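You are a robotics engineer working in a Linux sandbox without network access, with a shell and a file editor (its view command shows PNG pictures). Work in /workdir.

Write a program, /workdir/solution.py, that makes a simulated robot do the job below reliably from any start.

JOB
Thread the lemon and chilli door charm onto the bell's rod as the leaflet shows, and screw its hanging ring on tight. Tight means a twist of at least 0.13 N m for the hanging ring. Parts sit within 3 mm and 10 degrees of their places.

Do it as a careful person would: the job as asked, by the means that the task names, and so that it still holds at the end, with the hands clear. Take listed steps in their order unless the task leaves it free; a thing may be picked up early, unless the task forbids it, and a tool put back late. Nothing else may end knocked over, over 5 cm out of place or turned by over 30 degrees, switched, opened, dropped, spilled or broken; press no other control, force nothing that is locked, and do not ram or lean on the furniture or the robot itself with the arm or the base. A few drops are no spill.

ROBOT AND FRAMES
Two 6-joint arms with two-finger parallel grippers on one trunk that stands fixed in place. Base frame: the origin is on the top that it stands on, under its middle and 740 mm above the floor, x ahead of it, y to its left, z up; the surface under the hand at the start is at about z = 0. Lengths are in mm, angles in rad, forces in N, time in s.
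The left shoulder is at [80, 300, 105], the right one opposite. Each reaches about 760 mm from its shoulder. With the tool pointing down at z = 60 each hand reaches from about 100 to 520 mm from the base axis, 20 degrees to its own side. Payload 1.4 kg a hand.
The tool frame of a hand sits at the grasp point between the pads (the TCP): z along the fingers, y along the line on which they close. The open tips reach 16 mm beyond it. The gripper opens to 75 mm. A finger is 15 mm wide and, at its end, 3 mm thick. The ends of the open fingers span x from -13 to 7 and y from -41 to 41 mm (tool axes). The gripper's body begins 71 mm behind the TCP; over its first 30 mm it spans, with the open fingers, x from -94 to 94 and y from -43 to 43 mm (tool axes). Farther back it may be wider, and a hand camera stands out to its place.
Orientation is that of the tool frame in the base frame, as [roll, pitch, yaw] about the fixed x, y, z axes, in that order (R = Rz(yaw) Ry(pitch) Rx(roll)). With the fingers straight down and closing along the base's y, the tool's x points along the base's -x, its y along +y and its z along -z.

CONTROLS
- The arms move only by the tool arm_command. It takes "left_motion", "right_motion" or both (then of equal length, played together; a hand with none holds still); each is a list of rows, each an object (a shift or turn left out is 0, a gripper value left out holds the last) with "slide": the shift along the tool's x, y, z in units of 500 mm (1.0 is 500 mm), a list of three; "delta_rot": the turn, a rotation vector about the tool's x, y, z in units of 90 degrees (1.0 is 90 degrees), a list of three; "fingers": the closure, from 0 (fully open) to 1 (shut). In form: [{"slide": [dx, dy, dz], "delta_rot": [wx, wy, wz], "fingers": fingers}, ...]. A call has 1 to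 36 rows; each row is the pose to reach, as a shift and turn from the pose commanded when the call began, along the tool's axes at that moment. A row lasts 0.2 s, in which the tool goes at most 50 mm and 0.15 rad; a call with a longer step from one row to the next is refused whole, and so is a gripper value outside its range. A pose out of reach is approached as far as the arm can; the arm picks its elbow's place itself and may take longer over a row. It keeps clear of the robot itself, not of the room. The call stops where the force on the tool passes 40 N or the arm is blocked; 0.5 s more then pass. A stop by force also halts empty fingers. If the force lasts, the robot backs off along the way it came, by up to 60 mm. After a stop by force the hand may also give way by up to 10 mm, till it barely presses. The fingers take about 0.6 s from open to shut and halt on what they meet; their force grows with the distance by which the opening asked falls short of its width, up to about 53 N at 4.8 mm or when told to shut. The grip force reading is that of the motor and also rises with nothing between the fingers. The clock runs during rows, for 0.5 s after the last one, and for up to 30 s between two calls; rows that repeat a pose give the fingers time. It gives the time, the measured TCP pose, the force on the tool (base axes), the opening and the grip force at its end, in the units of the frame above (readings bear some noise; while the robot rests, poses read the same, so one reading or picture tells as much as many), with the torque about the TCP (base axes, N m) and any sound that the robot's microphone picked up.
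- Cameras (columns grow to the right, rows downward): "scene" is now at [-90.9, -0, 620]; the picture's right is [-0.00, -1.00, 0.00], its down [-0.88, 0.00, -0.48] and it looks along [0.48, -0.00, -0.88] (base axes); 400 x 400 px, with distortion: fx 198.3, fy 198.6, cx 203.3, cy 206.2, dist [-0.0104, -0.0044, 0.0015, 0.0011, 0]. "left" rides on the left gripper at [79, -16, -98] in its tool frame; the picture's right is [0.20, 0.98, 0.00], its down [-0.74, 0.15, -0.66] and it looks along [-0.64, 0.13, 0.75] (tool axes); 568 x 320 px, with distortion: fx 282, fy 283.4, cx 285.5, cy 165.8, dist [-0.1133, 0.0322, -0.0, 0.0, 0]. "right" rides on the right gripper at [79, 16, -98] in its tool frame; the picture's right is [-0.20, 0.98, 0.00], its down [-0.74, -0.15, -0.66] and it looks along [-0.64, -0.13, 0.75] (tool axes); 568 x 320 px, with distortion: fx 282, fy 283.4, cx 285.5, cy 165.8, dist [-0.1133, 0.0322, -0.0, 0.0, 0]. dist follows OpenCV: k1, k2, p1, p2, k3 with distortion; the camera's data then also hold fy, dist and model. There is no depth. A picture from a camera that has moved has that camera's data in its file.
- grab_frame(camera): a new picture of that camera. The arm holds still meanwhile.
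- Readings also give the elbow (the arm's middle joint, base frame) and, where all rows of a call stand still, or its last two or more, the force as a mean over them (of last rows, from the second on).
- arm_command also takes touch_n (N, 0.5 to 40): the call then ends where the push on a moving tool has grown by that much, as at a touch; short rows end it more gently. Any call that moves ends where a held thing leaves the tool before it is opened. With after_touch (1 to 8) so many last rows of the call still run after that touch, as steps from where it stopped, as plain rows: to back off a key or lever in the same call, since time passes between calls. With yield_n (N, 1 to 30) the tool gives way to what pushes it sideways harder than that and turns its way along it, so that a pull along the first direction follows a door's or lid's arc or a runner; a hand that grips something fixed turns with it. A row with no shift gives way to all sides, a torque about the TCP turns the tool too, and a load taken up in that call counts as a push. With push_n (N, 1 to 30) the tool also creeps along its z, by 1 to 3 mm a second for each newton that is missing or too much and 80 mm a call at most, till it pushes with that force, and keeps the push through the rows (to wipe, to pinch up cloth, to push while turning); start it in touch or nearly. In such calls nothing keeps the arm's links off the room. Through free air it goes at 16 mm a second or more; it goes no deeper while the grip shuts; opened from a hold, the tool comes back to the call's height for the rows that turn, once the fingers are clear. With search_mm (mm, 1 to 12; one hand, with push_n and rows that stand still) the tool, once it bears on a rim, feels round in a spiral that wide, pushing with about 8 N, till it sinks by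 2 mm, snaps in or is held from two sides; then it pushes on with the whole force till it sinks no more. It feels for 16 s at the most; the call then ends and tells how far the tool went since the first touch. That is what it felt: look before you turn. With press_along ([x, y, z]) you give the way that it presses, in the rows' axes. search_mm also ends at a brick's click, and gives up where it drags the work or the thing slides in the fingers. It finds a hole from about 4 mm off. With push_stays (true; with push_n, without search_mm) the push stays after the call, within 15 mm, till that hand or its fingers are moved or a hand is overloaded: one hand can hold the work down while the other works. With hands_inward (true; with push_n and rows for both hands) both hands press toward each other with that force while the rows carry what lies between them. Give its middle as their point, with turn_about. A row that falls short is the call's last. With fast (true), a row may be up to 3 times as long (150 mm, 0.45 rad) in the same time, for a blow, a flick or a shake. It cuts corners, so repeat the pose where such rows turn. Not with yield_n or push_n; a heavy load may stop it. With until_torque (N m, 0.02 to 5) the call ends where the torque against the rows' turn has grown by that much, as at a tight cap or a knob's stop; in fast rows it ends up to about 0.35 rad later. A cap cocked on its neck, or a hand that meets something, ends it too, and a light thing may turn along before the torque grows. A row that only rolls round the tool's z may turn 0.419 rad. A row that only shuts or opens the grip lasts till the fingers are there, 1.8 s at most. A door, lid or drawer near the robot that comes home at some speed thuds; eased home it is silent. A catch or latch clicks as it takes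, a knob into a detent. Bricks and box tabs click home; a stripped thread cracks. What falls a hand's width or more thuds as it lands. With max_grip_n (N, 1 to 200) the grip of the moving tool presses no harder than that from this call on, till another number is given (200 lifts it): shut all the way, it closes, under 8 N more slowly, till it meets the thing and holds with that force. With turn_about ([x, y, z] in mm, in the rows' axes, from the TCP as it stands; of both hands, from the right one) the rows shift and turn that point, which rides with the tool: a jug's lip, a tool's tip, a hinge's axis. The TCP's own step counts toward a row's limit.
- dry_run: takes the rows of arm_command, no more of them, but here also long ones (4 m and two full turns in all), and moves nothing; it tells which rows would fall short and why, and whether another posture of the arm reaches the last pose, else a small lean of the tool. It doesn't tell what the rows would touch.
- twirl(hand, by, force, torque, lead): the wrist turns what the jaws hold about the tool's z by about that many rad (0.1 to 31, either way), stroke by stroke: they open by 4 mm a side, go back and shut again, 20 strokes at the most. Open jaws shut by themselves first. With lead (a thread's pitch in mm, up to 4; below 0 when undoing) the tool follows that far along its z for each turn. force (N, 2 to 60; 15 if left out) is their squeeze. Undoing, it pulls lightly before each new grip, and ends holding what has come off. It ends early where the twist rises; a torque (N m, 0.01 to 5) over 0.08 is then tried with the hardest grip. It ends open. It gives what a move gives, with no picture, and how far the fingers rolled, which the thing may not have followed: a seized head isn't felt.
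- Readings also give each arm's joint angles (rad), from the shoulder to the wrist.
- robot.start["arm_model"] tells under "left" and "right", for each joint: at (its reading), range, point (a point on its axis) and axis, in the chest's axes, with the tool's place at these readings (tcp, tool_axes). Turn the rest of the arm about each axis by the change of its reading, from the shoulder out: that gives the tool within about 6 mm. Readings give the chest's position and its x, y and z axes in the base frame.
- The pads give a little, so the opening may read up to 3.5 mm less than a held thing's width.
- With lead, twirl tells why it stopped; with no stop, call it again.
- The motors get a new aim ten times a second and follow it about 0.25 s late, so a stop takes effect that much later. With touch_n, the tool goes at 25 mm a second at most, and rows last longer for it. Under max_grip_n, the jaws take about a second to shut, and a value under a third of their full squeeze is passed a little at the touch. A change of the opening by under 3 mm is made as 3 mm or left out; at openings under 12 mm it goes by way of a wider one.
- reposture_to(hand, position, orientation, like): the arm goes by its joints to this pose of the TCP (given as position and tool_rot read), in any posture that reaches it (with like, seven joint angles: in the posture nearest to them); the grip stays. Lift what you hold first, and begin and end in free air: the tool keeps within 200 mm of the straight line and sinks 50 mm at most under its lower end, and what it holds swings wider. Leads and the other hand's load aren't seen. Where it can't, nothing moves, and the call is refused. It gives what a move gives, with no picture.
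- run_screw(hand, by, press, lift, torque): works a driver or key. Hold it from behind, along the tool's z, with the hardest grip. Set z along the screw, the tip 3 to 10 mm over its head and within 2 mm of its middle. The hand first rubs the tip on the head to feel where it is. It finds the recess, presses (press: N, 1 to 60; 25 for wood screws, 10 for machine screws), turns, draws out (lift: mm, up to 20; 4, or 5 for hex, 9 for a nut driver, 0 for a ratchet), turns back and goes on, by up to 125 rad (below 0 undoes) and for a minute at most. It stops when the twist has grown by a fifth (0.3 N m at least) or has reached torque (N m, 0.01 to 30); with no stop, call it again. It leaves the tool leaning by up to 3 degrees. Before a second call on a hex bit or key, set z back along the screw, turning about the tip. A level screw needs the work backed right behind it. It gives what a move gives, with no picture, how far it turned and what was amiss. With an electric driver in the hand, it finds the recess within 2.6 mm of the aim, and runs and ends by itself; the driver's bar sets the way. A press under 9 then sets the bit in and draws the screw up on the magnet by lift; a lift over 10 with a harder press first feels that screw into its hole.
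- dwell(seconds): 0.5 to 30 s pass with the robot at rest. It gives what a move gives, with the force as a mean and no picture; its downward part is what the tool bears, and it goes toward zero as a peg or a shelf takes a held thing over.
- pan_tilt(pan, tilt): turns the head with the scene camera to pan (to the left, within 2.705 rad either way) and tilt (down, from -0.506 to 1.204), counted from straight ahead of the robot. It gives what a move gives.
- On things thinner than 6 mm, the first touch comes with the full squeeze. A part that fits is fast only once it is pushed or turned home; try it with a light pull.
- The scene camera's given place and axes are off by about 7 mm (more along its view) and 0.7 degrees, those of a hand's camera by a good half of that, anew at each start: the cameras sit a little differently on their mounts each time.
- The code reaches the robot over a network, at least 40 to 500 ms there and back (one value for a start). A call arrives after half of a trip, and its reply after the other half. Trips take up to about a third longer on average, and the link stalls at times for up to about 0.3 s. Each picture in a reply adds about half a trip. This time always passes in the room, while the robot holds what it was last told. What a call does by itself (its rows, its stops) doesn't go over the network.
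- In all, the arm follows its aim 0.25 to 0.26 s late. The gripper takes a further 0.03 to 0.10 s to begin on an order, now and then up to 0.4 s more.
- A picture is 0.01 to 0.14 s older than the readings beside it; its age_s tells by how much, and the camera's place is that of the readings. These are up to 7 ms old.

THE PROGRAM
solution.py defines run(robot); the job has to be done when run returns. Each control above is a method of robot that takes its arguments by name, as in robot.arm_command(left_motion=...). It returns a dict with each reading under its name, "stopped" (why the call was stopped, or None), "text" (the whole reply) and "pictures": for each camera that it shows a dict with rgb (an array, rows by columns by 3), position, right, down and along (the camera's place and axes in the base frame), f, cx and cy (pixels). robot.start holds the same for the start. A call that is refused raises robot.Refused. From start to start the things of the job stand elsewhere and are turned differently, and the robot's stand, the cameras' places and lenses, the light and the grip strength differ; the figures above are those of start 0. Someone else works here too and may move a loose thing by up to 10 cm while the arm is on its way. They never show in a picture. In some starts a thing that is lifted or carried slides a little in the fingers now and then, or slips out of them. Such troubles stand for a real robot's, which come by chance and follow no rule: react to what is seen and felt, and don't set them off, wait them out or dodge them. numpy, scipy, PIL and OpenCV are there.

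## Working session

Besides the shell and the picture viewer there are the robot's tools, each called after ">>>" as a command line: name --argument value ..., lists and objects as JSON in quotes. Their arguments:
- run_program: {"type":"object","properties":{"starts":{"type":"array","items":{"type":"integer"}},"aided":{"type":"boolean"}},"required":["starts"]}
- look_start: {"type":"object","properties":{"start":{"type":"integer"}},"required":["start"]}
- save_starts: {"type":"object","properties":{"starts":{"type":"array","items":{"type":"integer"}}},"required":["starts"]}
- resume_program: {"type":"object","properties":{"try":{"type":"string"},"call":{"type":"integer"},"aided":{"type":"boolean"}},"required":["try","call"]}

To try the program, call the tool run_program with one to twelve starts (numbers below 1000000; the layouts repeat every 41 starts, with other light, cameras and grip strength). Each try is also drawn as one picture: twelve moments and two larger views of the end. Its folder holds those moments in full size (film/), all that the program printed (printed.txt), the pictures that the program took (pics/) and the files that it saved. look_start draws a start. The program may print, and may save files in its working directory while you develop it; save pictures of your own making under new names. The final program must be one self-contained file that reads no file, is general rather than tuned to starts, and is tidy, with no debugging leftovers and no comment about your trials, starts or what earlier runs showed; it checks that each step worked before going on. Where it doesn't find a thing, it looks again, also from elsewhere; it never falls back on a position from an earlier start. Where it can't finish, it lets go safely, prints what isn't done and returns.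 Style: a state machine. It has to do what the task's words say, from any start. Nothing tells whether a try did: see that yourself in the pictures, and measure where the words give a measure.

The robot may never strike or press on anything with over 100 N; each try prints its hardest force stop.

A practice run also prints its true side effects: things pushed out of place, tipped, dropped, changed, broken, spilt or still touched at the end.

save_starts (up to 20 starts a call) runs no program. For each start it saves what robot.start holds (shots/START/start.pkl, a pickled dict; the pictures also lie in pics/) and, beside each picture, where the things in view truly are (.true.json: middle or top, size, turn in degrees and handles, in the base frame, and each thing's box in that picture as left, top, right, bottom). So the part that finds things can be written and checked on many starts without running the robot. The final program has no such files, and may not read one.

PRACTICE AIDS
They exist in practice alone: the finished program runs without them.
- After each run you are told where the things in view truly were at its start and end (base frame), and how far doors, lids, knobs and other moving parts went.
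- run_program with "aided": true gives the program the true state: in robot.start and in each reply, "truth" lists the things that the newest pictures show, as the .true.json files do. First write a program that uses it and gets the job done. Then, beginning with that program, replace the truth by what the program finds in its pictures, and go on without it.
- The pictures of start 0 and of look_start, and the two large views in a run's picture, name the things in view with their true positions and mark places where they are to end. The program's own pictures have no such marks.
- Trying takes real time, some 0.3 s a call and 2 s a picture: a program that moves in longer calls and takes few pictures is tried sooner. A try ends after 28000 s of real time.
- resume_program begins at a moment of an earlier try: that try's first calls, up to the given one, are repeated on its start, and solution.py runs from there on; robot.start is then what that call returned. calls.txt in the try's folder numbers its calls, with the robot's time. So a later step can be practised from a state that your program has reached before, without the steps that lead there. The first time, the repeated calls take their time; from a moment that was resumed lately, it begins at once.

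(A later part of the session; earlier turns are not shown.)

```bash
cd /workdir && cat src/75_parts.py src/88_ring.py; cat dev/hooks.py
```

```text
# ------------------------------------------------------------------------------ the small parts

def robot_cover(view, room):
    """A mask of the robot.  It has no colour, so what is coloured stands in front of it."""
    feet, balls = [], [balls_along([-15, 0, 0], [-15, 0, 400], 58, 12)]
    for arm in room.arms:
        limbs = arm_balls(arm, arm.q[None])[0]
        own = norm(place(arm.tool() @ arm.lens) - place(view.pose)) < 1
        shoulder = mapped(arm.links(arm.q)[0], arm.point[1])
        balls += [limbs[:8] if own else limbs + [0, 0, 0, 6], [[*shoulder, 54]]]
        feet += [mapped(arm.foot, slab(FOOT_HALF + 2, FOOT_TOP)),
                 mapped(arm.foot, lathe((COLUMN_RADIUS + 4, 0), (COLUMN_RADIUS + 10, COLUMN_TOP)))]
    coloured = np.any([colour(view.image) > 0.5 for colour in (yellow, brass, red, green)], axis=0)
    in_front = grown(grown(coloured.astype(np.uint8), -1), 6)
    return (view.cover(feet, 1) | view.cover_balls(np.vstack(balls))) & ~in_front


def clutter(view, room):
    """A mask of what looks like a part and is none: leaflet, bell, threaded parts and robot."""
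    width, height = LEAFLET_SIZE + 8
    card = mapped(room.leaflet @ LEAFLET_CARD, box([-width / 2, 0, 0], [width / 2, 1, height]))
    bell = [mapped(room.block, lathe((31, 20), (31, 30), (20, 58), (8, BELL_TOP + 3))),
            mapped(room.rod, lathe((5, BELL_TOP), (5, ROD_TOP + 3)))]
    mask = view.cover([card] + bell, 1) | robot_cover(view, room)
    for part in room.threaded:
        mask |= view.cover_balls(part.balls() + [0, 0, 0, 3])
    return mask


def well_seen(view, room, points):
    """Whether points on the table lie near enough and are seen steeply enough."""
    sight = place(view.pose) - points
    return room.on_table(points) & (norm(sight) < 400) & (unit(sight)[..., 2] > 0.5)


def patch_depth(view, kind, free):
    """How many pixels each pixel lies inside (or outside) the patches of a kind's colour."""
    mask = grown(grown(((kind.shapes[0].colour(view.image) > 0.4) & free).astype(np.uint8), 1), -1)
    contours, tree = cv2.findContours(mask, cv2.RETR_CCOMP, cv2.CHAIN_APPROX_SIMPLE)
    for contour, links in zip(contours, tree[0] if contours else []):
        if links[3] >= 0 and (kind is not RING or cv2.contourArea(contour) < 25):
            cv2.fillPoly(mask, [contour], 1)
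    inside, outside = (cv2.distanceTransform(m, cv2.DIST_L2, 5) for m in (mask, 1 - mask))
    return np.where(mask, inside - 0.5, 0.5 - np.minimum(outside, 99))


def core_match(view, depth, kind, poses):
    """How well the patches fit round a kind's core in each pose: 1 at best."""
    middles = mapped(poses, kind.core[:, :3])
    inside = view.pick(depth, view.pixels(middles)) / view.scale(middles)
    return 1 - np.mean(np.minimum(np.abs(inside - kind.core[:, 3]) / (kind.core[:, 3] + 2), 2), -1)


def dark_spot(view, kind, middle):
    """The direction from a round part's middle to the darkest spot on it."""
    ways = unit(np.random.default_rng(0).normal(size=(3000, 3)))
    ways = ways[ways @ unit(place(view.pose) - middle) > 0.55]
    level, scale = np.log(view.image[..., 1] + 0.05), view.scale(middle)
    level = cv2.GaussianBlur(level, (0, 0), 1.5 * scale)
    dip = cv2.morphologyEx(level, cv2.MORPH_BLACKHAT, np.ones((2 * int(4.5 * scale) + 1,) * 2))
    return ways[np.argmax(view.pick(dip, view.pixels(middle + 0.92 * kind.half * ways)))]


def guesses_at(view, depth, kind, point, floor, rng):
    """A few likely poses of a part whose fattest place is seen near a point."""
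    rests = rot(Z, np.arange(24) * 15 * DEG)[:, None] @ axes(kind.rests)
    heights = floor + place(kind.rests)[:, 2]
    sight = point - place(view.pose)
    poses = pose(rests, point + sight * ((heights - point[2]) / sight[2])[:, None])
    if kind.round:
        spotted = pose(swing(Z, dark_spot(view, kind, point)), point)
        return [poses[0, 0], spotted, *poses[:12:3, 2], *poses[::6, 1]]
    guesses = []
    for options in poses.transpose(1, 0, 2, 3):
        for size in (1, 1, 0.5, 0.3):
            best = options[np.argsort(-core_match(view, depth, kind, options))[:8]]
            steps = rng.normal(0, size, (50, 8, 6)) * [5, 5, 0, 3 * DEG, 3 * DEG, 8 * DEG]
            options = np.concatenate([best, nudged(best, steps).reshape(-1, 4, 4)])
        guesses.append(options[np.argmax(core_match(view, depth, kind, options))])
    return [T for T in guesses if core_match(view, depth, kind, T) > 0.45]


def best_fit(kind, guesses, views, shift=(4, 4, 2.5)):
    """The part that fits best from any of the guesses; its score is its outline's support."""
    turn = np.array([9, 4, 15] if kind in CHILLIES else [15, 15, 15]) * DEG
    bodies = [Body(kind.shapes + kind.mouths, T, (*shift, *turn), rot(Z, heading(T[:3, 0])))
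              for T in guesses]
    for body in bodies:
        fit([body], views, (6, 5, 3, 2, 2))
    body = max(bodies, key=lambda body: body.support + body.closeness
               + 0.12 * (kind in CHILLIES and body.pose[2, 2] > 0.95))
    return Part(kind, body.pose, body.support)


def spot_parts(view, room, rng):
    """All loose parts that a picture shows nearly whole."""
    free, parts = view.hidden == 0, []
    for kind in KINDS:
        depth, fat = patch_depth(view, kind, free), kind.core[0, 3]
        rows, columns = np.nonzero((depth > 1.5) & (depth >= cv2.dilate(depth, np.ones((9, 9)))))
        for k in np.argsort(-depth[rows, columns]):
            pixel = np.array([columns[k], rows[k]])
            floor = room.floor(view.on_level(pixel, fat + 5)[0])
            point = view.on_level(pixel, floor + fat)[0]
            thickness = depth[rows[k], columns[k]] / view.scale(point)
            if not (view.pick(free, pixel) and 0.6 < thickness / fat < 1.45
                    and well_seen(view, room, point)):
                continue
            guesses = guesses_at(view, depth, kind, point, floor, rng)
            if not guesses:
                continue
            part = best_fit(kind, guesses, [view])
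            if part.score > 0.55 and view.shows(view.pixels(part.balls()[:, :3])).mean() > 0.8:
                parts.append(part)
                free &= view.silhouette(kind.shapes, part.pose, 2) == 0
    return parts


def colour_shows(view, part):
    """Whether a picture has a part's colour where the part is taken to lie."""
    reach = part.kind.core[0, 3] / 2 if part.kind.round else 1.5
    points = mapped(part.pose, part.kind.core[:, :3])[:, None] + hoop(0 * Z, Z, reach, 6)
    return part.kind.shapes[0].colour(view.pick(view.image, view.pixels(points))).mean() > 0.3


def find_on_rod(views, room, kind, heights, yaws):
    """The part that fits best on the rod at about one of the heights and yaws."""
    height, yaw = grid(heights, yaws)
    poses = room.on_rod(height, yaw)
    overlap, bodies = np.zeros(len(poses)), []
    for view in views:
        like = np.where(view.hidden, 0, np.sign(kind.shapes[0].colour(view.image) - 0.4))
        overlap += [like[view.cover_balls(balls) > 0].sum()
                    for balls in moved_balls(poses, kind.balls * [1, 1, 1, 0.75])]
    while len(bodies) < 4 and overlap.max() > -np.inf:
        k = np.argmax(overlap)
        alike = (np.abs(height - height[k]) < 5) & (np.abs(wrap(yaw - yaw[k])) < 14 * DEG)
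        overlap[alike] = -np.inf
        bodies.append(Body(kind.shapes, poses[k], (1.5, 1.5, 3, DEG, DEG, 10 * DEG)))
        fit(bodies[-1:], views, (round(6 * views[0].scale(place(poses[k]))), 6, 4, 3, 2))
    body = max(bodies, key=lambda body: body.support + body.closeness)
    return Part(kind, body.pose, body.support)


def levelled(part):
    """A part's pose, set straight as far as it lies nearly as it would on a flat top."""
    T = part.pose
    if part.kind in CHILLIES and not part.roll():
        T = T @ pose(rot(X, -np.arctan2(T[2, 1], T[2, 2])))
    ups = (part.kind.rests[:1] @ look_alikes(part.kind, 1))[:, 2, :3]
    up = ups[np.argmax(ups @ T[2, :3])]
    if angle_between(up, T[2, :3]) > (9 if part.kind.round else 4) * DEG:
        return T
    return T @ pose(swing(up, T[2, :3]))


def novelty(sight, earlier):
    """A merit for lines of sight that differ from the earlier ones."""
    return 2 * angle_between(sight[:, None], np.reshape(earlier, (-1, 3))).min(axis=1, initial=0.8)


class Scout:
    """Keeps track of the loose parts with the hands' cameras."""

    def __init__(self, rig):
        self.rig, self.room = rig, rig.room

    def view_of(self, target, distances, tilts, merit, first=None):
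        """A picture of a point; merit rates the lines of sight.  None if no hand can take one.

        Unless an arm to try first is given, that is the one on the point's side.
        """
        first = first or self.room.arms[int(target[1] < 20)]
        for arm in (first, self.room.other(first)):
            self.rig.park(self.room.other(arm))
            q = self.rig.viewpoints(arm, target, distances, tilts, (12, 20), 15, 1000)
            sight = unit(target - place(arm.tool(q) @ arm.lens))
            q = self.rig.first_free(arm, q, merit(sight) - 0.15 * norm(q - arm.q))
            if q is not None:
                self.rig.travel(arm, q)
                return self.rig.look(arm)
        return None

    def peer(self, target, distances, tilts, merit=lambda sight: -2 * sight[:, 2]):
        """Look at a point on the table; returns the picture and the loose parts in it."""
        view = self.view_of(target, distances, tilts, merit)
        return view, self.take_stock(view) if view else []

    def rod_views(self, arm, height, distances, along):
        """Up to three pictures of a spot on the rod, from different sides across a direction."""
        target, sights = mapped(self.room.rod, height * Z), []

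        def merit(sight):
            return novelty(sight, sights) - 4 * np.abs(sight[:, 2] + 0.5) - np.abs(sight @ along)

        for _ in range(3):
            view = self.view_of(target, distances, (10, 50), merit, arm)
            if view is not None:
                sights.append(unit(target - place(view.pose)))
                yield view

    def inspect_rod(self, step, arm):
        """Measure a step's part on the rod; None if it shows from no side."""
        heights = np.arange(step.seat, ROD_TOP + 4, 4)
        yaws = [0.0] if step.kind.round else np.arange(45) * 8 * DEG
        along = 0 * X if step.yaw is None else self.room.on_rod(0, step.yaw)[:3, 0]
        for view in self.rod_views(arm, step.seat, (175, 230), along):
            part = find_on_rod([view], self.room, step.kind, heights, yaws)
            if part.score > 0.45:
                return part
        return None

    def inspect_chillies(self, arm):
        """Measure how the threaded chillies are turned; the upper ones hide the lower ones."""
        room = self.room
        stack = [(step, part) for step, part in zip(STEPS, room.threaded) if part.kind in CHILLIES]
        middle = np.mean([step.seat for step, _ in stack]) - 8
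        views = list(self.rod_views(arm, middle, (205, 250), 0 * X))
        if not views:
            raise Setback("there is no place from which to see the chillies")
        for step, part in reversed(stack):
            seen = find_on_rod(views, room, part.kind, [step.seat], np.arange(45) * 8 * DEG)
            if seen.score < 0.35:
                raise Setback(f"a {part.kind.name} does not show on the rod")
            part.pose = room.on_rod(step.seat, room.yaw_of(seen.pose))
            for view in views:
                view.hide(part.kind.shapes, seen.pose)
        return stack

    def take_stock(self, view):
        """Bring the list of loose parts up to date with a picture; returns the parts seen."""
        room = self.room
        view.hidden = view.hidden | clutter(view, room)
        found = spot_parts(view, room, self.rig.rng)

        def in_view(points):
            return well_seen(view, room, points) & view.shows(view.pixels(points), 1)

        def outdated(part):
            if any(new.kind is part.kind and norm(place(new.pose) - place(part.pose)) < 16
                   for new in found):
                return True
            return in_view(part.balls()[:, :3]).all() and not colour_shows(view, part)

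        room.loose = [part for part in room.loose if not outdated(part)] + found
        room.seen |= in_view(TABLE_SPOTS[:, None] + hoop(8 * Z, Z, 35, 6)).all(axis=1)
        return found

    def search(self, kind, near):
        """Look over the table, outward from a point, till a part of that kind is known."""
        room = self.room
        left = room.gap(np.c_[TABLE_SPOTS + 40 * Z, 0 * TABLE_SPOTS[:, 0]][:, None]) > 5
        left &= room.on_table(TABLE_SPOTS, 35)
        while not any(part.kind is kind for part in room.loose):
            left &= ~room.seen
            if not left.any():
                room.seen[:] = False
                raise Setback(f"no {kind.name} is in sight", weight=7)
            spot = TABLE_SPOTS[left][np.argmin(norm(TABLE_SPOTS[left] - near))]
            left &= norm(TABLE_SPOTS - spot) > 45
            self.peer(spot, (270, 340), (-10, 25))
        return [part for part in room.loose if part.kind is kind]

    def inspect(self, part):
        """Measure a part in close pictures from different sides; returns it as measured."""
        kind, views, guesses, sights = part.kind, [], [], []

        def merit(sight):
            value = novelty(sight, sights) - sight[:, 2]
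            if kind.round:
                value += 2 * ramp(np.abs(sight @ part.pose[:3, 2]), 0.4, 0.7)
            return value

        for _ in range(4):
            middle = part.balls()[:, :3].mean(axis=0)
            view, found = self.peer(middle, (190, 240), (-10, 32), merit)
            if view is None:
                break
            sights.append(unit(middle - place(view.pose)))
            same = [new for new in found
                    if new.kind is kind and norm(place(new.pose) - place(part.pose)) < 25]
            if not same and part not in self.room.loose:
                break
            part = same[0] if same else part
            views.append(view)
            guesses.append(part.pose)
            if len(views) >= 2:
                rolled = part.pose @ pose(rot(X, -part.roll()) @ axes(kind.rests))
                joint = best_fit(kind, guesses + list(rolled) * (kind in CHILLIES), views[-3:])
                if joint.score > 0.7:
                    part.pose, part.score = levelled(joint), joint.score
                    part.sunk = np.clip(self.room.depth_of(part), -2, 3.5)
                    part.pose = shifted(part.pose, part.sunk * Z)
                    return part
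        self.room.forget(part)
        raise Setback(f"the {kind.name} could not be measured")
# ------------------------------------------------------------------------------ screwing

class Screwing:
    """Turns the threaded ring by its eye, up to a quarter of a turn at a stroke.

    The bell stands loose in the block.  Once the ring is seated, the whole charm turns with it,
    unless the bell is pressed down hard enough to hold against the twist.
    """

    TILT, OPENING, SWEEP = 50 * DEG, 45.0, 45 * DEG
    PAD = np.array([0, 0, 7.0])       # deep enough for the eye's rim not to roll off the fingers
    LIGHT_N, HARDEST_GRIP_N = 2.5, 200

    def __init__(self, rig):
        self.rig, self.room = rig, rig.room
        self.arm, self.middle = self.best_stand()
        self.azimuth = None           # the hand's, while it is at the ring
        self.idle_twist = []          # what the arm's friction alone makes the twist read
        self.run = 0.0                # how far the ring has been screwed on

    @property
    def ring(self):
        return self.room.threaded[-1]

    @property
    def chilli(self):
        return self.room.threaded[-2]

    def eye(self):
        return mapped(self.ring.pose, EYE_MIDDLE)

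    def tools(self, azimuth):
        R = tool_axes(azimuth, self.TILT)
        return pose(R, self.eye() - turned(R, self.PAD))

    def commands(self, arm, azimuth, push):
        return arm.pushing(arm.solve(self.tools(azimuth)), self.eye(), np.multiply.outer(push, -Z))

    def best_stand(self):
        """The arm, and the azimuth round which its strokes have the most room."""
        options = []
        for arm, aside in itertools.product(self.room.arms, np.arange(-20, 21, 10) * DEG):
            middle = heading(self.eye() - arm.point[0]) + aside
            azimuth = middle + np.linspace(-1.15, 1.15, 7) * self.SWEEP
            q = arm.solve(self.tools(azimuth))
            if self.room.spare(arm, q, self.OPENING, [self.ring]).min() > 0:
                pressing = self.commands(arm, azimuth, np.full(7, 16.0))
                merit = ease(arm, q).min() + ease(arm, pressing, -1).min() - abs(aside)
                options.append((merit, arm, middle))
        merit, arm, middle = max(options, key=lambda option: option[0], default=(-np.inf, 0, 0))
        if not np.isfinite(merit):
            raise Setback("neither hand has room to turn the ring")
        return arm, middle

    def go_to(self, azimuth, shake=0.0):
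        """Bring the open fingers round the ring's eye, from the given side."""
        rig, arm = self.rig, self.arm
        if not arm.way_out:
            rig.park(self.room.other(arm))
            rig.set_opening(arm, self.OPENING)
            rig.travel(arm, arm.solve(self.stand_off(azimuth)), shake=0)
            self.azimuth = azimuth
        count = int(abs(azimuth - self.azimuth) / (7.5 * DEG)) + 2
        arm.way_out = [self.stand_off(azimuth)]
        way = self.tools(np.linspace(self.azimuth, azimuth, count))
        if not rig.glide(arm, *way, mm=10, rad=0.14, shake=shake):
            raise Setback(f"the {arm.name} hand was stopped on its way to the ring")
        self.azimuth = azimuth

    def stand_off(self, azimuth):
        return shifted(self.tools(azimuth) @ pose(p=-25 * Z), 20 * Z)

    def grip_azimuth(self, way=-1):
        """From where the fingers meet the eye squarely, for a stroke in the given way (+ or -)."""
        ideal = self.middle - way * (self.SWEEP - 38 * DEG)
        return ideal + wrap(4 * (heading(self.ring.pose[:3, 0]) - ideal)) / 4

    def lies_for_tightening(self):
        """Whether the next stroke is a long one, with the fingers on the eye's faces."""
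        azimuth = self.grip_azimuth()
        return (abs(np.cos(heading(self.ring.pose[:3, 0]) - azimuth)) > 0.7
                and azimuth > self.middle + 25 * DEG)

    def sight(self):
        """Measure ring and top chilli from three sides; returns how far the charm has turned."""
        room, views = self.room, []
        before = room.yaw_of(self.chilli.pose)
        for aside in (-self.SWEEP, 0, self.SWEEP):
            self.go_to(self.middle + aside)
            views.append(self.rig.look(self.arm))
        for part, count in ((self.ring, 18), (self.chilli, 36)):
            seen = find_on_rod(views, room, part.kind, [part.pose[2, 3]],
                               np.arange(count) * 10 * DEG)
            if seen.score < (0.5 if part is self.ring else 0.3):
                raise Setback(f"the {part.kind.name} does not show at the rod's top")
            if part is self.ring:
                room.move_block(shifted(room.block, place(seen.pose - room.rod) * [1, 1, 0]))
            part.pose = seen.pose
            for view in views:
                view.hide(part.kind.shapes, part.pose)
        turn = wrap(room.yaw_of(self.chilli.pose) - before)
        for part in room.threaded[:-2]:
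            part.pose = about(place(room.rod), rot(Z, turn)) @ part.pose
        return turn

    def gap_below(self):
        """The gap between the ring's foot and the top chilli."""
        return (self.ring.pose - self.chilli.pose)[2, 3] - RING.half - self.chilli.kind.half

    def sweep(self, azimuth, pushes):
        """Turn the gripping hand to an azimuth while its push goes from one force to another."""
        count = int(max(abs(azimuth - self.azimuth) / (5 * DEG), np.ptp(pushes) / 2)) + 1
        way, push = (np.linspace(a, b, count + 1)[1:] for a, b in ((self.azimuth, azimuth), pushes))
        if not self.rig.play(self.arm, self.commands(self.arm, way, push)):
            raise Setback(f"the stroke was stopped: {self.rig.stop}")
        self.azimuth, self.arm.way_out = azimuth, [self.stand_off(azimuth)]

    def stroke(self, angle, push=LIGHT_N):
        """Grip the eye, press and turn it by an angle or as far as the arm goes.

        Returns the twist as it read at the end of the turn, and how far the charm turned along.
        """
        rig, arm, way = self.rig, self.arm, np.sign(angle)
        start = self.grip_azimuth(way)
        angle = way * min(abs(angle), self.SWEEP + way * (self.middle - start))
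        self.go_to(start, shake=0.9)
        rig.grip(arm, self.HARDEST_GRIP_N)
        try:
            if arm.width < 2:
                raise Setback("the fingers did not close on the ring")
            self.sweep(start, (0, push))
            self.sweep(start + angle, (push, push))
            twist = (arm.torque + np.cross(place(arm.tool()) - self.eye(), arm.force) / 1000)[2]
            self.sweep(start + angle, (push, 0))
        finally:
            rig.set_opening(arm, self.OPENING)
        self.run -= angle
        return twist, self.sight()
import re, pickle, time, traceback, sys
np.set_printoptions(precision=2, suppress=True, linewidth=170)
import builtins
def print(*a,**k):
    with open('dev.txt','a') as f: builtins.print(*a,file=f)
    if a and re.match('The charm|calls|Traceback',str(a[0])): builtins.print(*a)
class Recorder:
    def __init__(s, robot): s._r=robot; s.start=robot.start; s.Refused=robot.Refused; s.log=[]; s.truth={}; s.t=0; s.base=0; s.last=[]; s.reply={}; s.see(robot.start)
    def see(s, r):
        s.t=r.get('t',s.t)
        if r.get('truth'): s.last=r['truth']
    def __getattr__(s, n):
        f=getattr(s._r,n)
        def g(**k):
            r=f(**k); s.log.append((n,k,{a:b for a,b in r.items() if a not in('text',) or n!='arm_command' or r.get('stopped') or 'sound' in b or 'heard' in b})); s.see(r); s.reply=r
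            if re.search('thud|crack|click|heard|sound',r.get('text','')): print('   HEARD',len(s.log)+s.base,re.findall('.{0,40}(?:thud|crack|click|heard|sound).{0,40}',r['text'])[:1])
            return r
        return g
    def th(s,name): return [t for t in s.last if t['name']==name]
    def ths(s,*names): return ' | '.join(f"{t['name'].split()[-1]} {t['centre']} y{t['yaw']} t{t['tilt']}" for n in names for t in s.th(n))
    def save(s):
        for n,k,x in s.log:
            for p in (x.get('pictures') or {}).values():
                if n=='grab_frame' and p['rgb'].ndim==3: p['rgb']=cv2.imencode('.jpg',p['rgb'],[cv2.IMWRITE_JPEG_QUALITY,98,cv2.IMWRITE_JPEG_SAMPLING_FACTOR,cv2.IMWRITE_JPEG_SAMPLING_FACTOR_444])[1]
            if n!='grab_frame': x.pop('pictures',None)
        pickle.dump(dict(start=s.start,log=s.log),open('log.pkl','wb'))
def recorded(f):
    def run(robot):
        r=Recorder(robot); t=time.time()
        try: f(r)
        except Exception: print(traceback.format_exc()[-1500:])
        finally: r.save(); print('calls',len(r.log),'t',r.t,'real',round(time.time()-t),'cpu',round(time.process_time()))
    return run
NAMES={'coal bead':'coal bead','lemon':'resin lemon','green chilli':'resin chilli','red chilli':'resin chilli','hanging ring':'hanging ring'}
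CENTRE={'coal bead':[0,0,0],'lemon':[0,0,0],'green chilli':[3.6,2.,0],'red chilli':[3.6,2.,0],'hanging ring':[0,0,14.6]}
def versus(robot,kind,T):
    c=mapped(T,CENTRE[kind.name]); ts=robot.th(NAMES[kind.name]) if hasattr(robot,'last') else []
    if not ts: return f'{kind.name[:5]} {c.round(0)} ?'
    t=min(ts,key=lambda t:norm(c-t['centre'])); s=f"{kind.name[:5]} {c.round(0)} err {(c-t['centre']).round(1)} tilt {angle_between(T[:3,2],Z)/DEG:.0f}/{t['tilt']}"
    return s+('' if kind.round else f" yaw {wrap(heading(T[:3,0])-t['yaw']*DEG)/DEG:.0f}")
def azt(T): return f"az{wrap(heading(T[:3,1])-np.pi/2)/DEG:.0f} t{np.arctan2(-T[2,0],-T[2,2])/DEG:.0f} r{np.arcsin(T[2,1])/DEG:.0f}"
def snapshot(rig,tag,extra=None):
    P=lambda p:(p.kind.name,p.pose,p.score); room=rig.room
    d=dict(extra=extra,start=rig.first,gains=rig.gains,room={k:getattr(room,k) for k in('block','rod','board','tray','leaflet','seen')},loose=[P(p) for p in room.loose],threaded=[P(p) for p in room.threaded],
           arms=[dict(cal=a.calibration,load=a.load and P(a.load),**{k:getattr(a,k) for k in('aim','read','q','width','grasp','held_width','way_out')}) for a in rig.arms])
    pickle.dump(d,open(f'state_{tag}.pkl','wb'))
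def restore(robot,f,base=0):
    d=pickle.load(open(f,'rb')); robot.start=d['start']; robot.base=base; rig=Rig(robot); rig.first=d['start']; rig.extra=d.get('extra'); K={k.name:k for k in KINDS}; P=lambda p:Part(K[p[0]],p[1],p[2])
    vars(rig.room).update(d['room']); rig.room.loose=[P(p) for p in d['loose']]; rig.room.threaded=[P(p) for p in d['threaded']]
    for a,s in zip(rig.arms,d['arms']): a.set_calibration(s.pop('cal')); l=s.pop('load'); a.load=l and P(l); vars(a).update(s)
    rig.room.choose_parking()
    return rig
def quick(robot,k):
    rig=Rig(robot); rig.first=robot.start; room=rig.room; import json,glob
    T={t['name']:t for f in glob.glob(f'/workdir/shots/{k}/pics/*.true.json') for t in json.load(open(f))['things']}
    F=lambda n:pose(rot(Z,T[n]['yaw']*DEG),[*T[n]['centre'][:2],0])
    room.block=room.rod=F('threading block'); room.board=F('lemon board'); room.tray=F('chilli tray'); room.leaflet=F('charm leaflet')
    for a,c in zip(rig.arms,pickle.load(open(f'/workdir/dev/cal_start{k}.pkl','rb'))): a.set_calibration(c)
    return rig
def draw(view,items,at=None,r=None,px=400,gam=.8):
    im=(255*np.clip(view.image*.6,0,1)**gam).astype(np.uint8); im[view.hidden>0]=im[view.hidden>0]*[1,.8,1]
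    c=view.pixels(np.array(at,float)); rr=r*view.scale(np.array(at,float)); k=px/(2*rr); o=c-rr
    im=cv2.warpAffine(im,np.array([[k,0,(.5-o[0])*k-.5],[0,k,(.5-o[1])*k-.5]]),(px,px),flags=cv2.INTER_CUBIC)
    for shapes,T in items:
        for sh in shapes:
            p,u,n=view.outline(sh,T)
            if not len(p): continue
            m,c=view.edges(u,n,sh.colour,2)
            for a,cc,mm in zip((u-o+.5)*k-.5,c,m): cv2.circle(im,tuple(int(v) for v in np.rint(a*4)),3,(0,255,255) if cc>.25 and abs(mm)<1.2 else (255,0,255),-1,cv2.LINE_AA,2)
    return np.ascontiguousarray(im[::-1,::-1,::-1])
SHEET=[]
def sheet(ims,label='',cols=6):
    for im in ims: cv2.putText(im,f'{len(SHEET)} {label}',(3,13),0,.45,(0,0,255),1); SHEET.append(im)
    o=SHEET+[SHEET[0]*0]*(-len(SHEET)%cols)
    for j in range(0,len(o),24): cv2.imwrite(f'sheet{j//24}.png',np.vstack([np.hstack(o[i:i+cols]) for i in range(j,min(j+24,len(o)),cols)]))
def watch(cls,name,after):
    f=getattr(cls,name)
    def g(s,*a,**k):
        try: r=f(s,*a,**k)
        except Setback as e:
            try: after(s,None,*a,**k)
            except Exception: pass
            raise
        after(s,r,*a,**k); return r
    setattr(cls,name,g)
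def _sight(s,r,arm,*a):
    own,side,part,rod=s.debug; tip=mapped(rod.pose,ROD_TOP*Z); k=arm.load.kind
    print('   sight',f'{part.support:.2f} {rod.support:.2f}',part.matched.round(),rod.matched.round(),'miss',(mapped(part.pose,-k.half*Z)-tip).round(1),'lean',(part.pose[:2,2]/DEG).round(1),'tip',tip.round(1))
    if r is None or min(part.support,rod.support)<.7: sheet([draw(v,[(b.shapes,b.pose) for b in(part,rod)],(tip+place(part.pose))/2,55 if k in(GREEN,RED) else 45,280) for v in(own,side)],k.name[:5])
watch(Hands,'sight_on_rod',_sight)
```

```bash
cd /workdir && cat src/80_plan.py; cat dev/j.py
```

```text
# ------------------------------------------------------------------------------ planning grasps

# Ways to hold a part: the tool's pose in the part's frame, the part's width there, and a cost.
Grips = namedtuple("Grips", "tool width cost")
# A free way to a part: the tool's poses from above down to it, the opening, and how cramped it is.
Reach = namedtuple("Reach", "arm frame way width opening cost", defaults=[0.0])
# A free way down the rod: the part's pose over its top, and how far it can be lowered from there.
Descent = namedtuple("Descent", "merit top depth")

PAD = np.array([0.5, 0, 10.0])        # the spot of the fingertips that meets a small part
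HOVER = 62.0                          # how high over a part the hand starts down to it
TIP_GAP = 8.0                         # how high over the rod's tip a part is lined up
MOST_FALL = 58.0                      # how far a part may slide down the rod by itself
LEEWAY = 0.035                        # how far plans keep from the joints' limits
MAKESHIFT = 3.0                       # a grip of this cost serves only to move a part on the table
LET_GO = 12.0                         # how much wider than a threaded part the fingers open


def grips_for(kind):
    deep = np.array([-2.0, 0, 4]) if kind is LEMON else PAD

    def across(point, spin, tilts, width, cost=0.0, lean=0.0, pad=deep):
        tilt = np.arange(*tilts, 5 if cost < MAKESHIFT else 10) * DEG
        R = rot(Z, spin * DEG) @ rot(X, lean * DEG) @ tool_axes(0, tilt)
        rows.extend((T, width, cost) for T in pose(R, point - turned(R, pad)))

    rows = []
    if kind is RING:
        for lean in (0, -20, 20, -40, 40):
            across(EYE_MIDDLE, 90, (35, 150), 29.8, abs(lean) / 25, lean)
        for off in (-24, -12, 12, 24):
            across(EYE_MIDDLE, 90 + off, (35, 115), 5.6 + 24.2 * np.cos(off * DEG), abs(off) / 12)
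        for off, lean in itertools.product(range(-72, 73, 12), range(-24, 25, 12)):
            across(-1 * Z, 90 + off, (40, 171), 14.9, MAKESHIFT + abs(lean) / 12, lean)
        for side, off in itertools.product((-90, 90), (0, -15, 15)):
            across(EYE_MIDDLE - 6.5 * rot(Y, off * DEG)[:, 2], 90, (10, 171), 42.4,
                   MAKESHIFT + 0.5 + abs(off) / 15, side + off)
    elif kind is LEMON:
        across(0 * Z, 90, (-80, 101), 45.0)
        for lean, width in [(20, 46.0), (45, 48.5), (70, 50.0), (90, 50.0)]:
            across(0 * Z, 90, (30, 151), width, MAKESHIFT + np.sin(2 * lean * DEG), lean)
        for lean in range(-30, 31, 10):
            across(0 * Z, 90, (-80, 101), 45 + abs(lean) / 20, MAKESHIFT + 1.5, lean, PAD)
    elif kind is BEAD:
        across(0 * Z, 90, (-80, 101), 23.0)
        across(0 * Z, 90, (90, 91), 16.0, MAKESHIFT, 90)
    else:
        for spin in (0, 180):
            across(0.35 * Y, spin, (-25, 50), 16.6)
            for lean in range(12, 360, 12):
                across(0.35 * Y, spin, (-20, 45), 17.0, MAKESHIFT, lean)
            for (*middle, radius), lean in itertools.product(POD[[2, 3, 5, 6]], (-12, 0, 12)):
                across(np.array(middle), spin, (-20, 45), 2 * radius, MAKESHIFT + 0.5, lean)
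    return Grips(*map(np.array, zip(*rows)))


def ease(arm, q, least=LEEWAY):
    """A merit from 0 down for keeping off the joints' limits; hopeless where too near."""
    leeway = arm.leeway(q)
    stretch = ramp(norm(place(arm.reading(q)) - arm.point[1]), 420, 650)
    return np.where(leeway > least, -2 * ramp(leeway, 0.25, LEEWAY) ** 2 - stretch, -np.inf)


def uprightness(tools):
    """A merit from 0 down for how the tool is turned at the table; hopeless where too flat."""
    merit = -3 * np.abs(tools[..., 2, 1]) - 2 * ramp(tools[..., 2, 2], -0.9, -0.7)
    steep = (tools[..., 2, 2] < -0.6) & (np.abs(tools[..., 2, 1]) < 0.6) & (tools[..., 2, 0] < 0.7)
    return np.where(steep, merit, -np.inf)


def best_first(merit, most):
    """The indices of the most promising entries of an array, the best first."""
    order = np.argsort(-merit, axis=None)[:most]
    return [np.unravel_index(k, merit.shape) for k in order if np.isfinite(merit.flat[k])]


def plan_nudge(room, part, turn):
    """An arm, and the way on which its shut fingers push a threaded chilli round by one end."""
    def spun(angles):
        return about(place(room.rod), rot(Z, np.sign(turn) * angles))

    end, aside, tilt, roll = grid(range(3), *(np.arange(*span) * DEG for span in
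                                              [(-75, 76, 15), (50, 111, 10), (-90, 91, 45)]))
    points = mapped(part.pose, np.array([POD[8], POD[7], STEM[1]])[end, :3])
    R = tool_axes(heading(place(room.rod) - points) + aside, tilt) @ rot(Z, roll)
    tools = pose(R, points - turned(R, 12 * Z))
    angles = np.r_[np.linspace(-12 * DEG, abs(turn), 6), abs(turn) - 10 * DEG]
    best = -np.inf, None, None
    for arm in room.arms:
        merit = ease(arm, arm.solve(spun(angles - 8 * DEG)[:, None] @ tools)).min(axis=0)
        for (k,) in best_first(merit, 200):
            behind = spun(np.arange(-45, 1) * DEG) @ tools[k]
            touch = np.argmax(ball_gap(moved_balls(behind, hand_balls(arm.side, 0)),
                                       part.balls()) < 0)
            arc = spun(angles) @ behind[touch]
            way = np.array([arc[0] @ pose(p=-45 * Z), *arc, arc[-1] @ pose(p=-45 * Z)])
            q = arm.solve(way)
            spare = room.spare(arm, q, 0, [part]).min()
            value = min(spare, 5) + ease(arm, q).min()
            if touch > 0 and spare > 0 and value > best[0]:
                best = value, arm, way
    if best[1] is None:
        raise Setback(f"the {part.kind.name} can't be reached on the rod")
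    return best[1:]


class Planner:
    """Finds ways to bring one step's part onto the rod.  The idle arm is taken to be parked."""

    def __init__(self, room, step):
        self.room, self.step, self.kind = room, step, step.kind
        self.grips = grips_for(step.kind)
        self.slack = 0.0              # how far the margins are narrowed, for want of room
        self.onward = {arm: np.array([self.descent(arm, tool, width).merit if cost < MAKESHIFT
                                      else -np.inf for tool, width, cost in zip(*self.grips)])
                       for arm in room.arms}

    def gap(self, arm, tools, width, part=None, carried=None):
        """The room to spare round the arm; carried is the part's pose in the tool frame."""
        carried = None if carried is None else moved_balls(carried, self.kind.balls)
        return self.room.spare(arm, arm.solve(tools), width, [part], carried, self.slack)

    def tip_in_sight(self, arm, tools):
        """A merit from 0 down for how well the hand's camera sees the rod's tip past the parts."""
        gap = sight_gap(place(tools @ arm.lens), mapped(self.room.rod, (ROD_TOP - 4) * Z),
                        np.vstack([part.balls() for part in self.room.threaded]))
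        return np.where(gap > 0.5, -2 * ramp(gap, 4, 0.5), -np.inf)

    def descent(self, arm, grip, width, leeway=LEEWAY):
        """The best way down the rod with a grip."""
        step = self.step
        spins = np.arange(24) * 15 * DEG if step.yaw is None else np.array([step.yaw])
        top = ROD_TOP + TIP_GAP + self.kind.half
        full = top - step.seat
        depths = np.linspace(0, full, int(full / 12) + 2)
        tops = self.room.on_rod(top, spins)
        tools = shifted((tops @ grip)[:, None], -depths[:, None] * Z)
        q = arm.solve(tools)
        along = np.minimum.accumulate(ease(arm, q, leeway), axis=1) - 1.2 * np.abs(q[:, :1, 5])
        if self.kind is RING:
            along += self.tip_in_sight(arm, tools[:, :1])
        needed = np.argmax(full - depths <= (0 if self.kind is RING else MOST_FALL))
        best = Descent(-np.inf, None, 0.0)
        for (k,) in best_first(along[:, needed], 3):
            free = np.isfinite(along[k]) & (self.gap(arm, tools[k], width + LET_GO) > 0)
            last = np.argmin(np.r_[free, False]) - 1
            merit = along[k, last] - (full - depths[last]) / 30
            if last >= needed and merit > best.merit:
                best = Descent(merit, tops[k], depths[last])
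        return best

    def regrip(self, part):
        """A way to take a part that is stuck on the rod and bring it to its seat; else None."""
        yaws = self.room.yaw_of(part.pose) + np.arange(24 if self.kind.round else 1) * 15 * DEG
        heights = [ROD_TOP + TIP_GAP + self.kind.half, part.pose[2, 3], self.step.seat]
        frames = np.array([self.room.on_rod(heights, yaw) for yaw in yaws])
        tools = frames[:, None] @ self.grips.tool[:, None]
        merit = np.array([ease(arm, arm.solve(tools)).min(axis=-1) - self.grips.cost
                          for arm in self.room.arms])
        for a, f, g in best_first(merit, 60):
            arm, way, width = self.room.arms[a], tools[f, g], self.grips.width[g]
            if self.gap(arm, straight_line(way[0], way[2], 12, 1), width + LET_GO, part).min() > 0:
                return Reach(arm, frames[f, 1], way, width, width + LET_GO)
        return None

    def way_down(self, arm, part, frame, tool, width):
        """A free way to the part as it would lie at frame; None if there is none."""
        own = moved_balls(frame, self.kind.balls)
        goals = shifted(tool, np.arange(5)[:, None] * unit(Z - tool[2, 1] * tool[:3, 1]))
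        free = self.gap(arm, goals, width + 5, part) > 0
        if free.any():
            free &= self.gap(arm, goals, width, part) > 0
            fingers = moved_balls(goals, hand_balls(arm.side, width + 3))
            free &= ball_gap(fingers, own) > -0.3 - 1.5 * self.slack
        if not free.any():
            return None
        options = [(lift / 4 + (16 - spare) / 8, lift, spare) for spare in (16, 10, 6) for lift
                   in np.flatnonzero(free & (self.gap(arm, goals, width + spare + 3, part) > 0))]
        cost, lift, spare = min(options + [(4.0, np.argmax(free), 5)])
        goal, opening = goals[lift], min(width + spare, FULL_OPENING)
        near, carried = shifted(goal, 16 * Z), inverse(goal) @ frame
        snug = min(0, self.room.gap(own[None] + [0, 0, 8, 0], skip=[part])[0] - 3)
        outward = unit((place(goal) - arm.point[0]) * [1, 1, 0])
        for turn, way in itertools.product(np.array([0, 15, 30]) * DEG, range(3)):
            R = axes(goal) @ rot(Y, turn)
            way_up = [-R[:, 2] / max(-R[2, 2], 0.7), Z, Z + 0.6 * outward][way]
            above = pose(R, place(near) + (HOVER - 16) * way_up)
            path = np.concatenate([straight_line(goal, near, 8.1, 1),
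                                   straight_line(near, above, 15, 0.15)])
            if (arm.leeway(arm.solve(path)).min() > 0.03
                    and self.gap(arm, path, opening + 3 * (spare > 5), part).min() > 0
                    and self.gap(arm, path[1:], width, part, carried).min() > snug):
                return Reach(arm, frame, [above, near, goal], width, opening, cost)
        return None

    def low_merit(self, arm, tools):
        """A merit for tool poses at the table, as far as the arm alone decides."""
        merit = uprightness(tools)
        steep = np.isfinite(merit)
        merit[steep] += ease(arm, arm.solve(tools[steep]))
        return merit

    def picks(self, part, bonus, most, slack=0.0):
        """Free ways to a part with their merits, the best first."""
        T = part.pose
        if self.kind.round:
            T = pose(rot(Z, heading(T[:3, 2]) + np.pi / 2) @ rot(X, angle_between(Z, T[:3, 2])),
                     place(T))
        frames = T @ look_alikes(self.kind, 24)
        tools = frames[:, None] @ self.grips.tool
        merit = np.array([self.low_merit(arm, tools) + bonus[arm] - self.grips.cost
                          for arm in self.room.arms])
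        found, self.slack = [], slack
        for a, f, g in best_first(merit, int(1500 * (1 + slack))):
            arm, width = self.room.arms[a], self.grips.width[g]
            reach = self.way_down(arm, part, frames[f], tools[f, g], width)
            if reach:
                found.append((merit[a, f, g] - reach.cost, reach))
                if len(found) == most:
                    break
        self.slack = 0.0
        return sorted(found, key=lambda pick: -pick[0])

    def pick_for_rod(self, part):
        """The best way to take a part so that it can go straight onto the rod, with its merit."""
        return (self.picks(part, self.onward, 8) + [(-np.inf, None)])[0]

    def next_rests(self, part):
        """How the part may lie next.  A rolled chilli is rolled back as far as one grip allows."""
        if part.roll():
            roll = wrap(part.roll() + 30 * DEG) - 30 * DEG
            rolls = np.sign(roll) * np.maximum(abs(roll) - np.array([65, 55, 45]) * DEG, 0)
            return pose(rot(X, rolls), 9 * Z)
        return self.kind.rests[[0, 2] if self.kind.round else [0]]

    def rest_places(self, part):
        """Poses on the open table from which a part may go on to the rod: frames and merits."""
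        spots = self.room.open_spots(part, 62 if self.kind in CHILLIES else 48)
        turns = pose(rot(Z, np.arange(24) * 15 * DEG))[:, None] @ self.next_rests(part)
        poses = shifted(turns.reshape(-1, 4, 4)[None], spots[:, None]).reshape(-1, 4, 4)
        frames = poses[:, None] @ look_alikes(self.kind, 2)
        if part.roll():
            return frames, -3 * angle_between(poses[:, 2, :3], Z), lambda k: True
        ways = [(arm, g, onward[g]) for arm, onward in self.onward.items()
                for g in np.flatnonzero(np.isfinite(onward) & (self.grips.cost == 0))]
        merit = np.array([self.low_merit(arm, frames @ self.grips.tool[g]) + onward
                          for arm, g, onward in ways]).reshape(len(ways), *frames.shape[:2])
        checked = {}

        def leads_on(k):
            if k not in checked:
                checked[k] = any(self.way_down(ways[w][0], part, frames[k, f],
                                               frames[k, f] @ self.grips.tool[ways[w][1]],
                                               self.grips.width[ways[w][1]])
                                 for w, f in best_first(merit[:, k], 1))
            return checked[k]

        return frames, merit.max(axis=(0, 2), initial=-np.inf), leads_on

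    def set_down(self, arm, part, grip, width, places):
        """The best way to lay the held part down in one of the places, with its merit."""
        frames, onward, leads_on = places
        merit, hopeful = np.full(frames.shape[:2], -np.inf), np.isfinite(onward)
        way = norm(place(frames[hopeful]) - place(part.pose))
        merit[hopeful] = (self.low_merit(arm, frames[hopeful] @ grip) + onward[hopeful, None]
                          - way / 800)
        for k in best_first(merit, 40):
            reach = leads_on(k[0]) and self.way_down(arm, part, frames[k], frames[k] @ grip, width)
            if reach:
                return merit[k] - reach.cost, reach
        return -np.inf, None

    def pick_for_table(self, part, slack, permits):
        """The best way to take a part so that it can be laid down better; None if there is none.

        The robot is asked whether it permits the way.
        """
        places, options = self.rest_places(part), []
        rests = (self.next_rests(part)[:, None] @ look_alikes(self.kind, 2)).reshape(-1, 1, 4, 4)
        at_rest = uprightness(rests @ self.grips.tool).max(axis=0, initial=-8)
        for merit, reach in self.picks(part, dict.fromkeys(self.room.arms, at_rest), 40, slack):
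            grip = inverse(reach.frame) @ reach.way[-1]
            merit += max(self.set_down(reach.arm, part, grip, reach.width, places)[0], -25)
            options.append((merit, reach))
        options.sort(key=lambda option: -option[0])
        return next((reach for _, reach in options if permits(reach)), None)
RESUME=None   # (try, tag, call)
import os
def _log(job,name):
    f=getattr(Job,name)
    def g(s):
        R=s.rig.robot; t,c=R.t,time.process_time()
        try: r=f(s)
        except Setback as e:
            if name=='find': snapshot(s.rig,len(R.log)+R.base,dict(state='FIND',arm=s.reach and s.reach.arm.name,**{k:getattr(s,k) for k in('count','facing','tight','last_seen')}))
            print(f'{R.t:5.0f} #{len(R.log)+R.base} {name} FAILED',*[f'{a.name[0]} w{a.width} F{a.force} q{a.q}' for a in s.rig.arms if s.rig.stop and a.name in s.rig.stop],{k:v for k,v in R.reply.items() if 'sound' in k or 'heard' in k} or ''); raise
        room=s.room; x=''
        if name=='calibrate': x=f'{place(room.block)} '+' '.join(str((a.calibration[:6]/DEG).round(1)) for a in room.arms)+f' board {room.board is not None and place(room.board).round()} tray {room.tray is not None and place(room.tray).round()} leaf {place(room.leaflet).round()}'
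        if name=='find': q=s.reach; x=f'{versus(R,s.part.kind,s.part.pose)} {s.part.score:.2f} {q.arm.name} {azt(q.way[-1])} w{q.width:.0f}+{q.opening-q.width:.0f}'
        if name=='pick': a=s.reach.arm; x=f'w {a.width} {versus(R,s.part.kind,a.tool()@a.grasp)}'
        if name=='line_up' and r is State.THREAD: x=f'{azt(s.reach.arm.tool())} depth {s.descent.depth:.0f}'
        if name=='check': p=room.threaded[-1]; x=f'{versus(R,p.kind,p.pose)} {p.score:.2f} z {p.pose[2,3]:.1f} yaw {room.yaw_of(p.pose)/DEG:.1f} {R.ths("bell rod")}'
        print(f'{R.t:5.0f} #{len(R.log)+R.base} {name} [{R.t-t:.0f}s cpu {time.process_time()-c:.0f}] {x}')
        if name in('calibrate','check','run_down','tighten','lay_down','find'):
            tag=len(R.log)+R.base; snapshot(s.rig,tag,dict(state='FIND' if name=='find' else r.name,arm=s.reach and s.reach.arm.name,**{k:getattr(s,k) for k in('count','facing','tight','last_seen')}))
        return r
    setattr(Job,name,g)
for _s in State:
    if _s is not State.DONE: _log(Job,_s.name.lower())
def _ring(s,r):
    R=s.rig.robot; t=(R.th('hanging ring') or [None])[0]; C=sorted(R.th('resin chilli'),key=lambda t:-t['centre'][2]); B=(R.th('bell rod') or [None])[0]
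    print(f'   ring {s.ring.pose[2,3]-6.5:.1f} gap {s.gap_below():.1f} yaw {heading(s.ring.pose[:3,0])/DEG:.0f} xy {place(s.ring.pose)[:2].round(1)} chilli {heading(s.chilli.pose[:3,0])/DEG:.0f} turn {r and round(r/DEG)} {SC[-2:]}',*(['|',t['foot_top_z'][0],t['yaw'],t['tilt'],[int(c['yaw']) for c in C],B and B['yaw']] if t else []))
watch(Screwing,'sight',_ring)
watch(Screwing,'stroke',lambda s,r,*a:print(f'   = stroke {np.round(a,2)} twist {r and round(r[0],2)} w {WID}',WID.clear() or ''))
WID=[]; watch(Screwing,'sweep',lambda s,r,*a:WID.extend(([] if WID else [f'az{(s.azimuth-s.middle)/DEG:.0f}'])+[s.arm.width]))
def _stack(s,r,*a):
    R=s.rig.robot; C=sorted(R.th('resin chilli'),key=lambda t:t['centre'][2]); b=heading(s.room.block[:3,0])/DEG
    print('   stack',[round(wrap(s.room.yaw_of(p.pose)-st.yaw)/DEG) for st,p in r or []],SC[-5:],'true',[round(wrap((c['yaw']+2-b)*DEG-st.yaw)/DEG) for c,st in zip([c for c in C if c['centre'][2]>120],STEPS[2:7])],R.ths('hanging ring'))
watch(Scout,'inspect_chillies',_stack)
watch(Hands,'nudge',lambda s,r,arm,way:print('   nudge',arm.name,azt(way[3]),mapped(way[3],12*Z).round()))
_fr=find_on_rod
def find_on_rod(views,room,kind,heights,yaws):
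    p=_fr(views,room,kind,heights,yaws)
    if len(heights)>1 or p is None or p.score<.42: sheet([draw(view,[(kind.shapes,p.pose)] if p else [],mapped(room.rod,heights[0]*Z),62,280) for view in views],f'{kind.name[:5]} {p and round(p.score,2)}')
    SC.append(p and round(float(p.score),2))
    return p
SC=[]
_bf=best_fit
def best_fit(kind,guesses,views,*a):
    p=_bf(kind,guesses,views,*a)
    if len(views)>1 and (kind is RING or p.score<.75 or p.roll()): sheet([draw(v,[(kind.shapes,p.pose)],p.balls()[:,:3].mean(0),55 if kind in CHILLIES else 40,280) for v in views[-2:]],f'insp {p.score:.2f}')
    return p
@recorded
def run(robot):
    if not RESUME: job=Job(robot); job.rig.first=robot.start; exec(open('/workdir/dev/x.py').read() if os.path.exists('/workdir/dev/x.py') else '',dict(globals(),job=job)); return job.run()
    rig=restore(robot,f'/workdir/runs/{RESUME[0]}/state_{RESUME[1]}.pkl',RESUME[2]); job=Job(robot); job.rig=rig; job.room=rig.room; job.scout=Scout(rig); job.hands=Hands(rig,job.scout)
    d=dict(rig.extra or {}); d.update(RESUME[3] if len(RESUME)>3 else {}); first=State[d.pop('state')]; a=d.pop('arm'); job.reach=a and Reach(rig.arms[a=='right'],None,None,None,None); vars(job).update(d)
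    if first in(State.TIGHTEN,State.SQUARE_UP): job.screwing=Screwing(rig); rig.withdraw(job.screwing.arm); job.screwing.sight()
    job.survey=lambda:first
    if os.path.exists('/workdir/dev/x.py'): exec(open('/workdir/dev/x.py').read(),dict(globals(),job=job))
    job.run()
```

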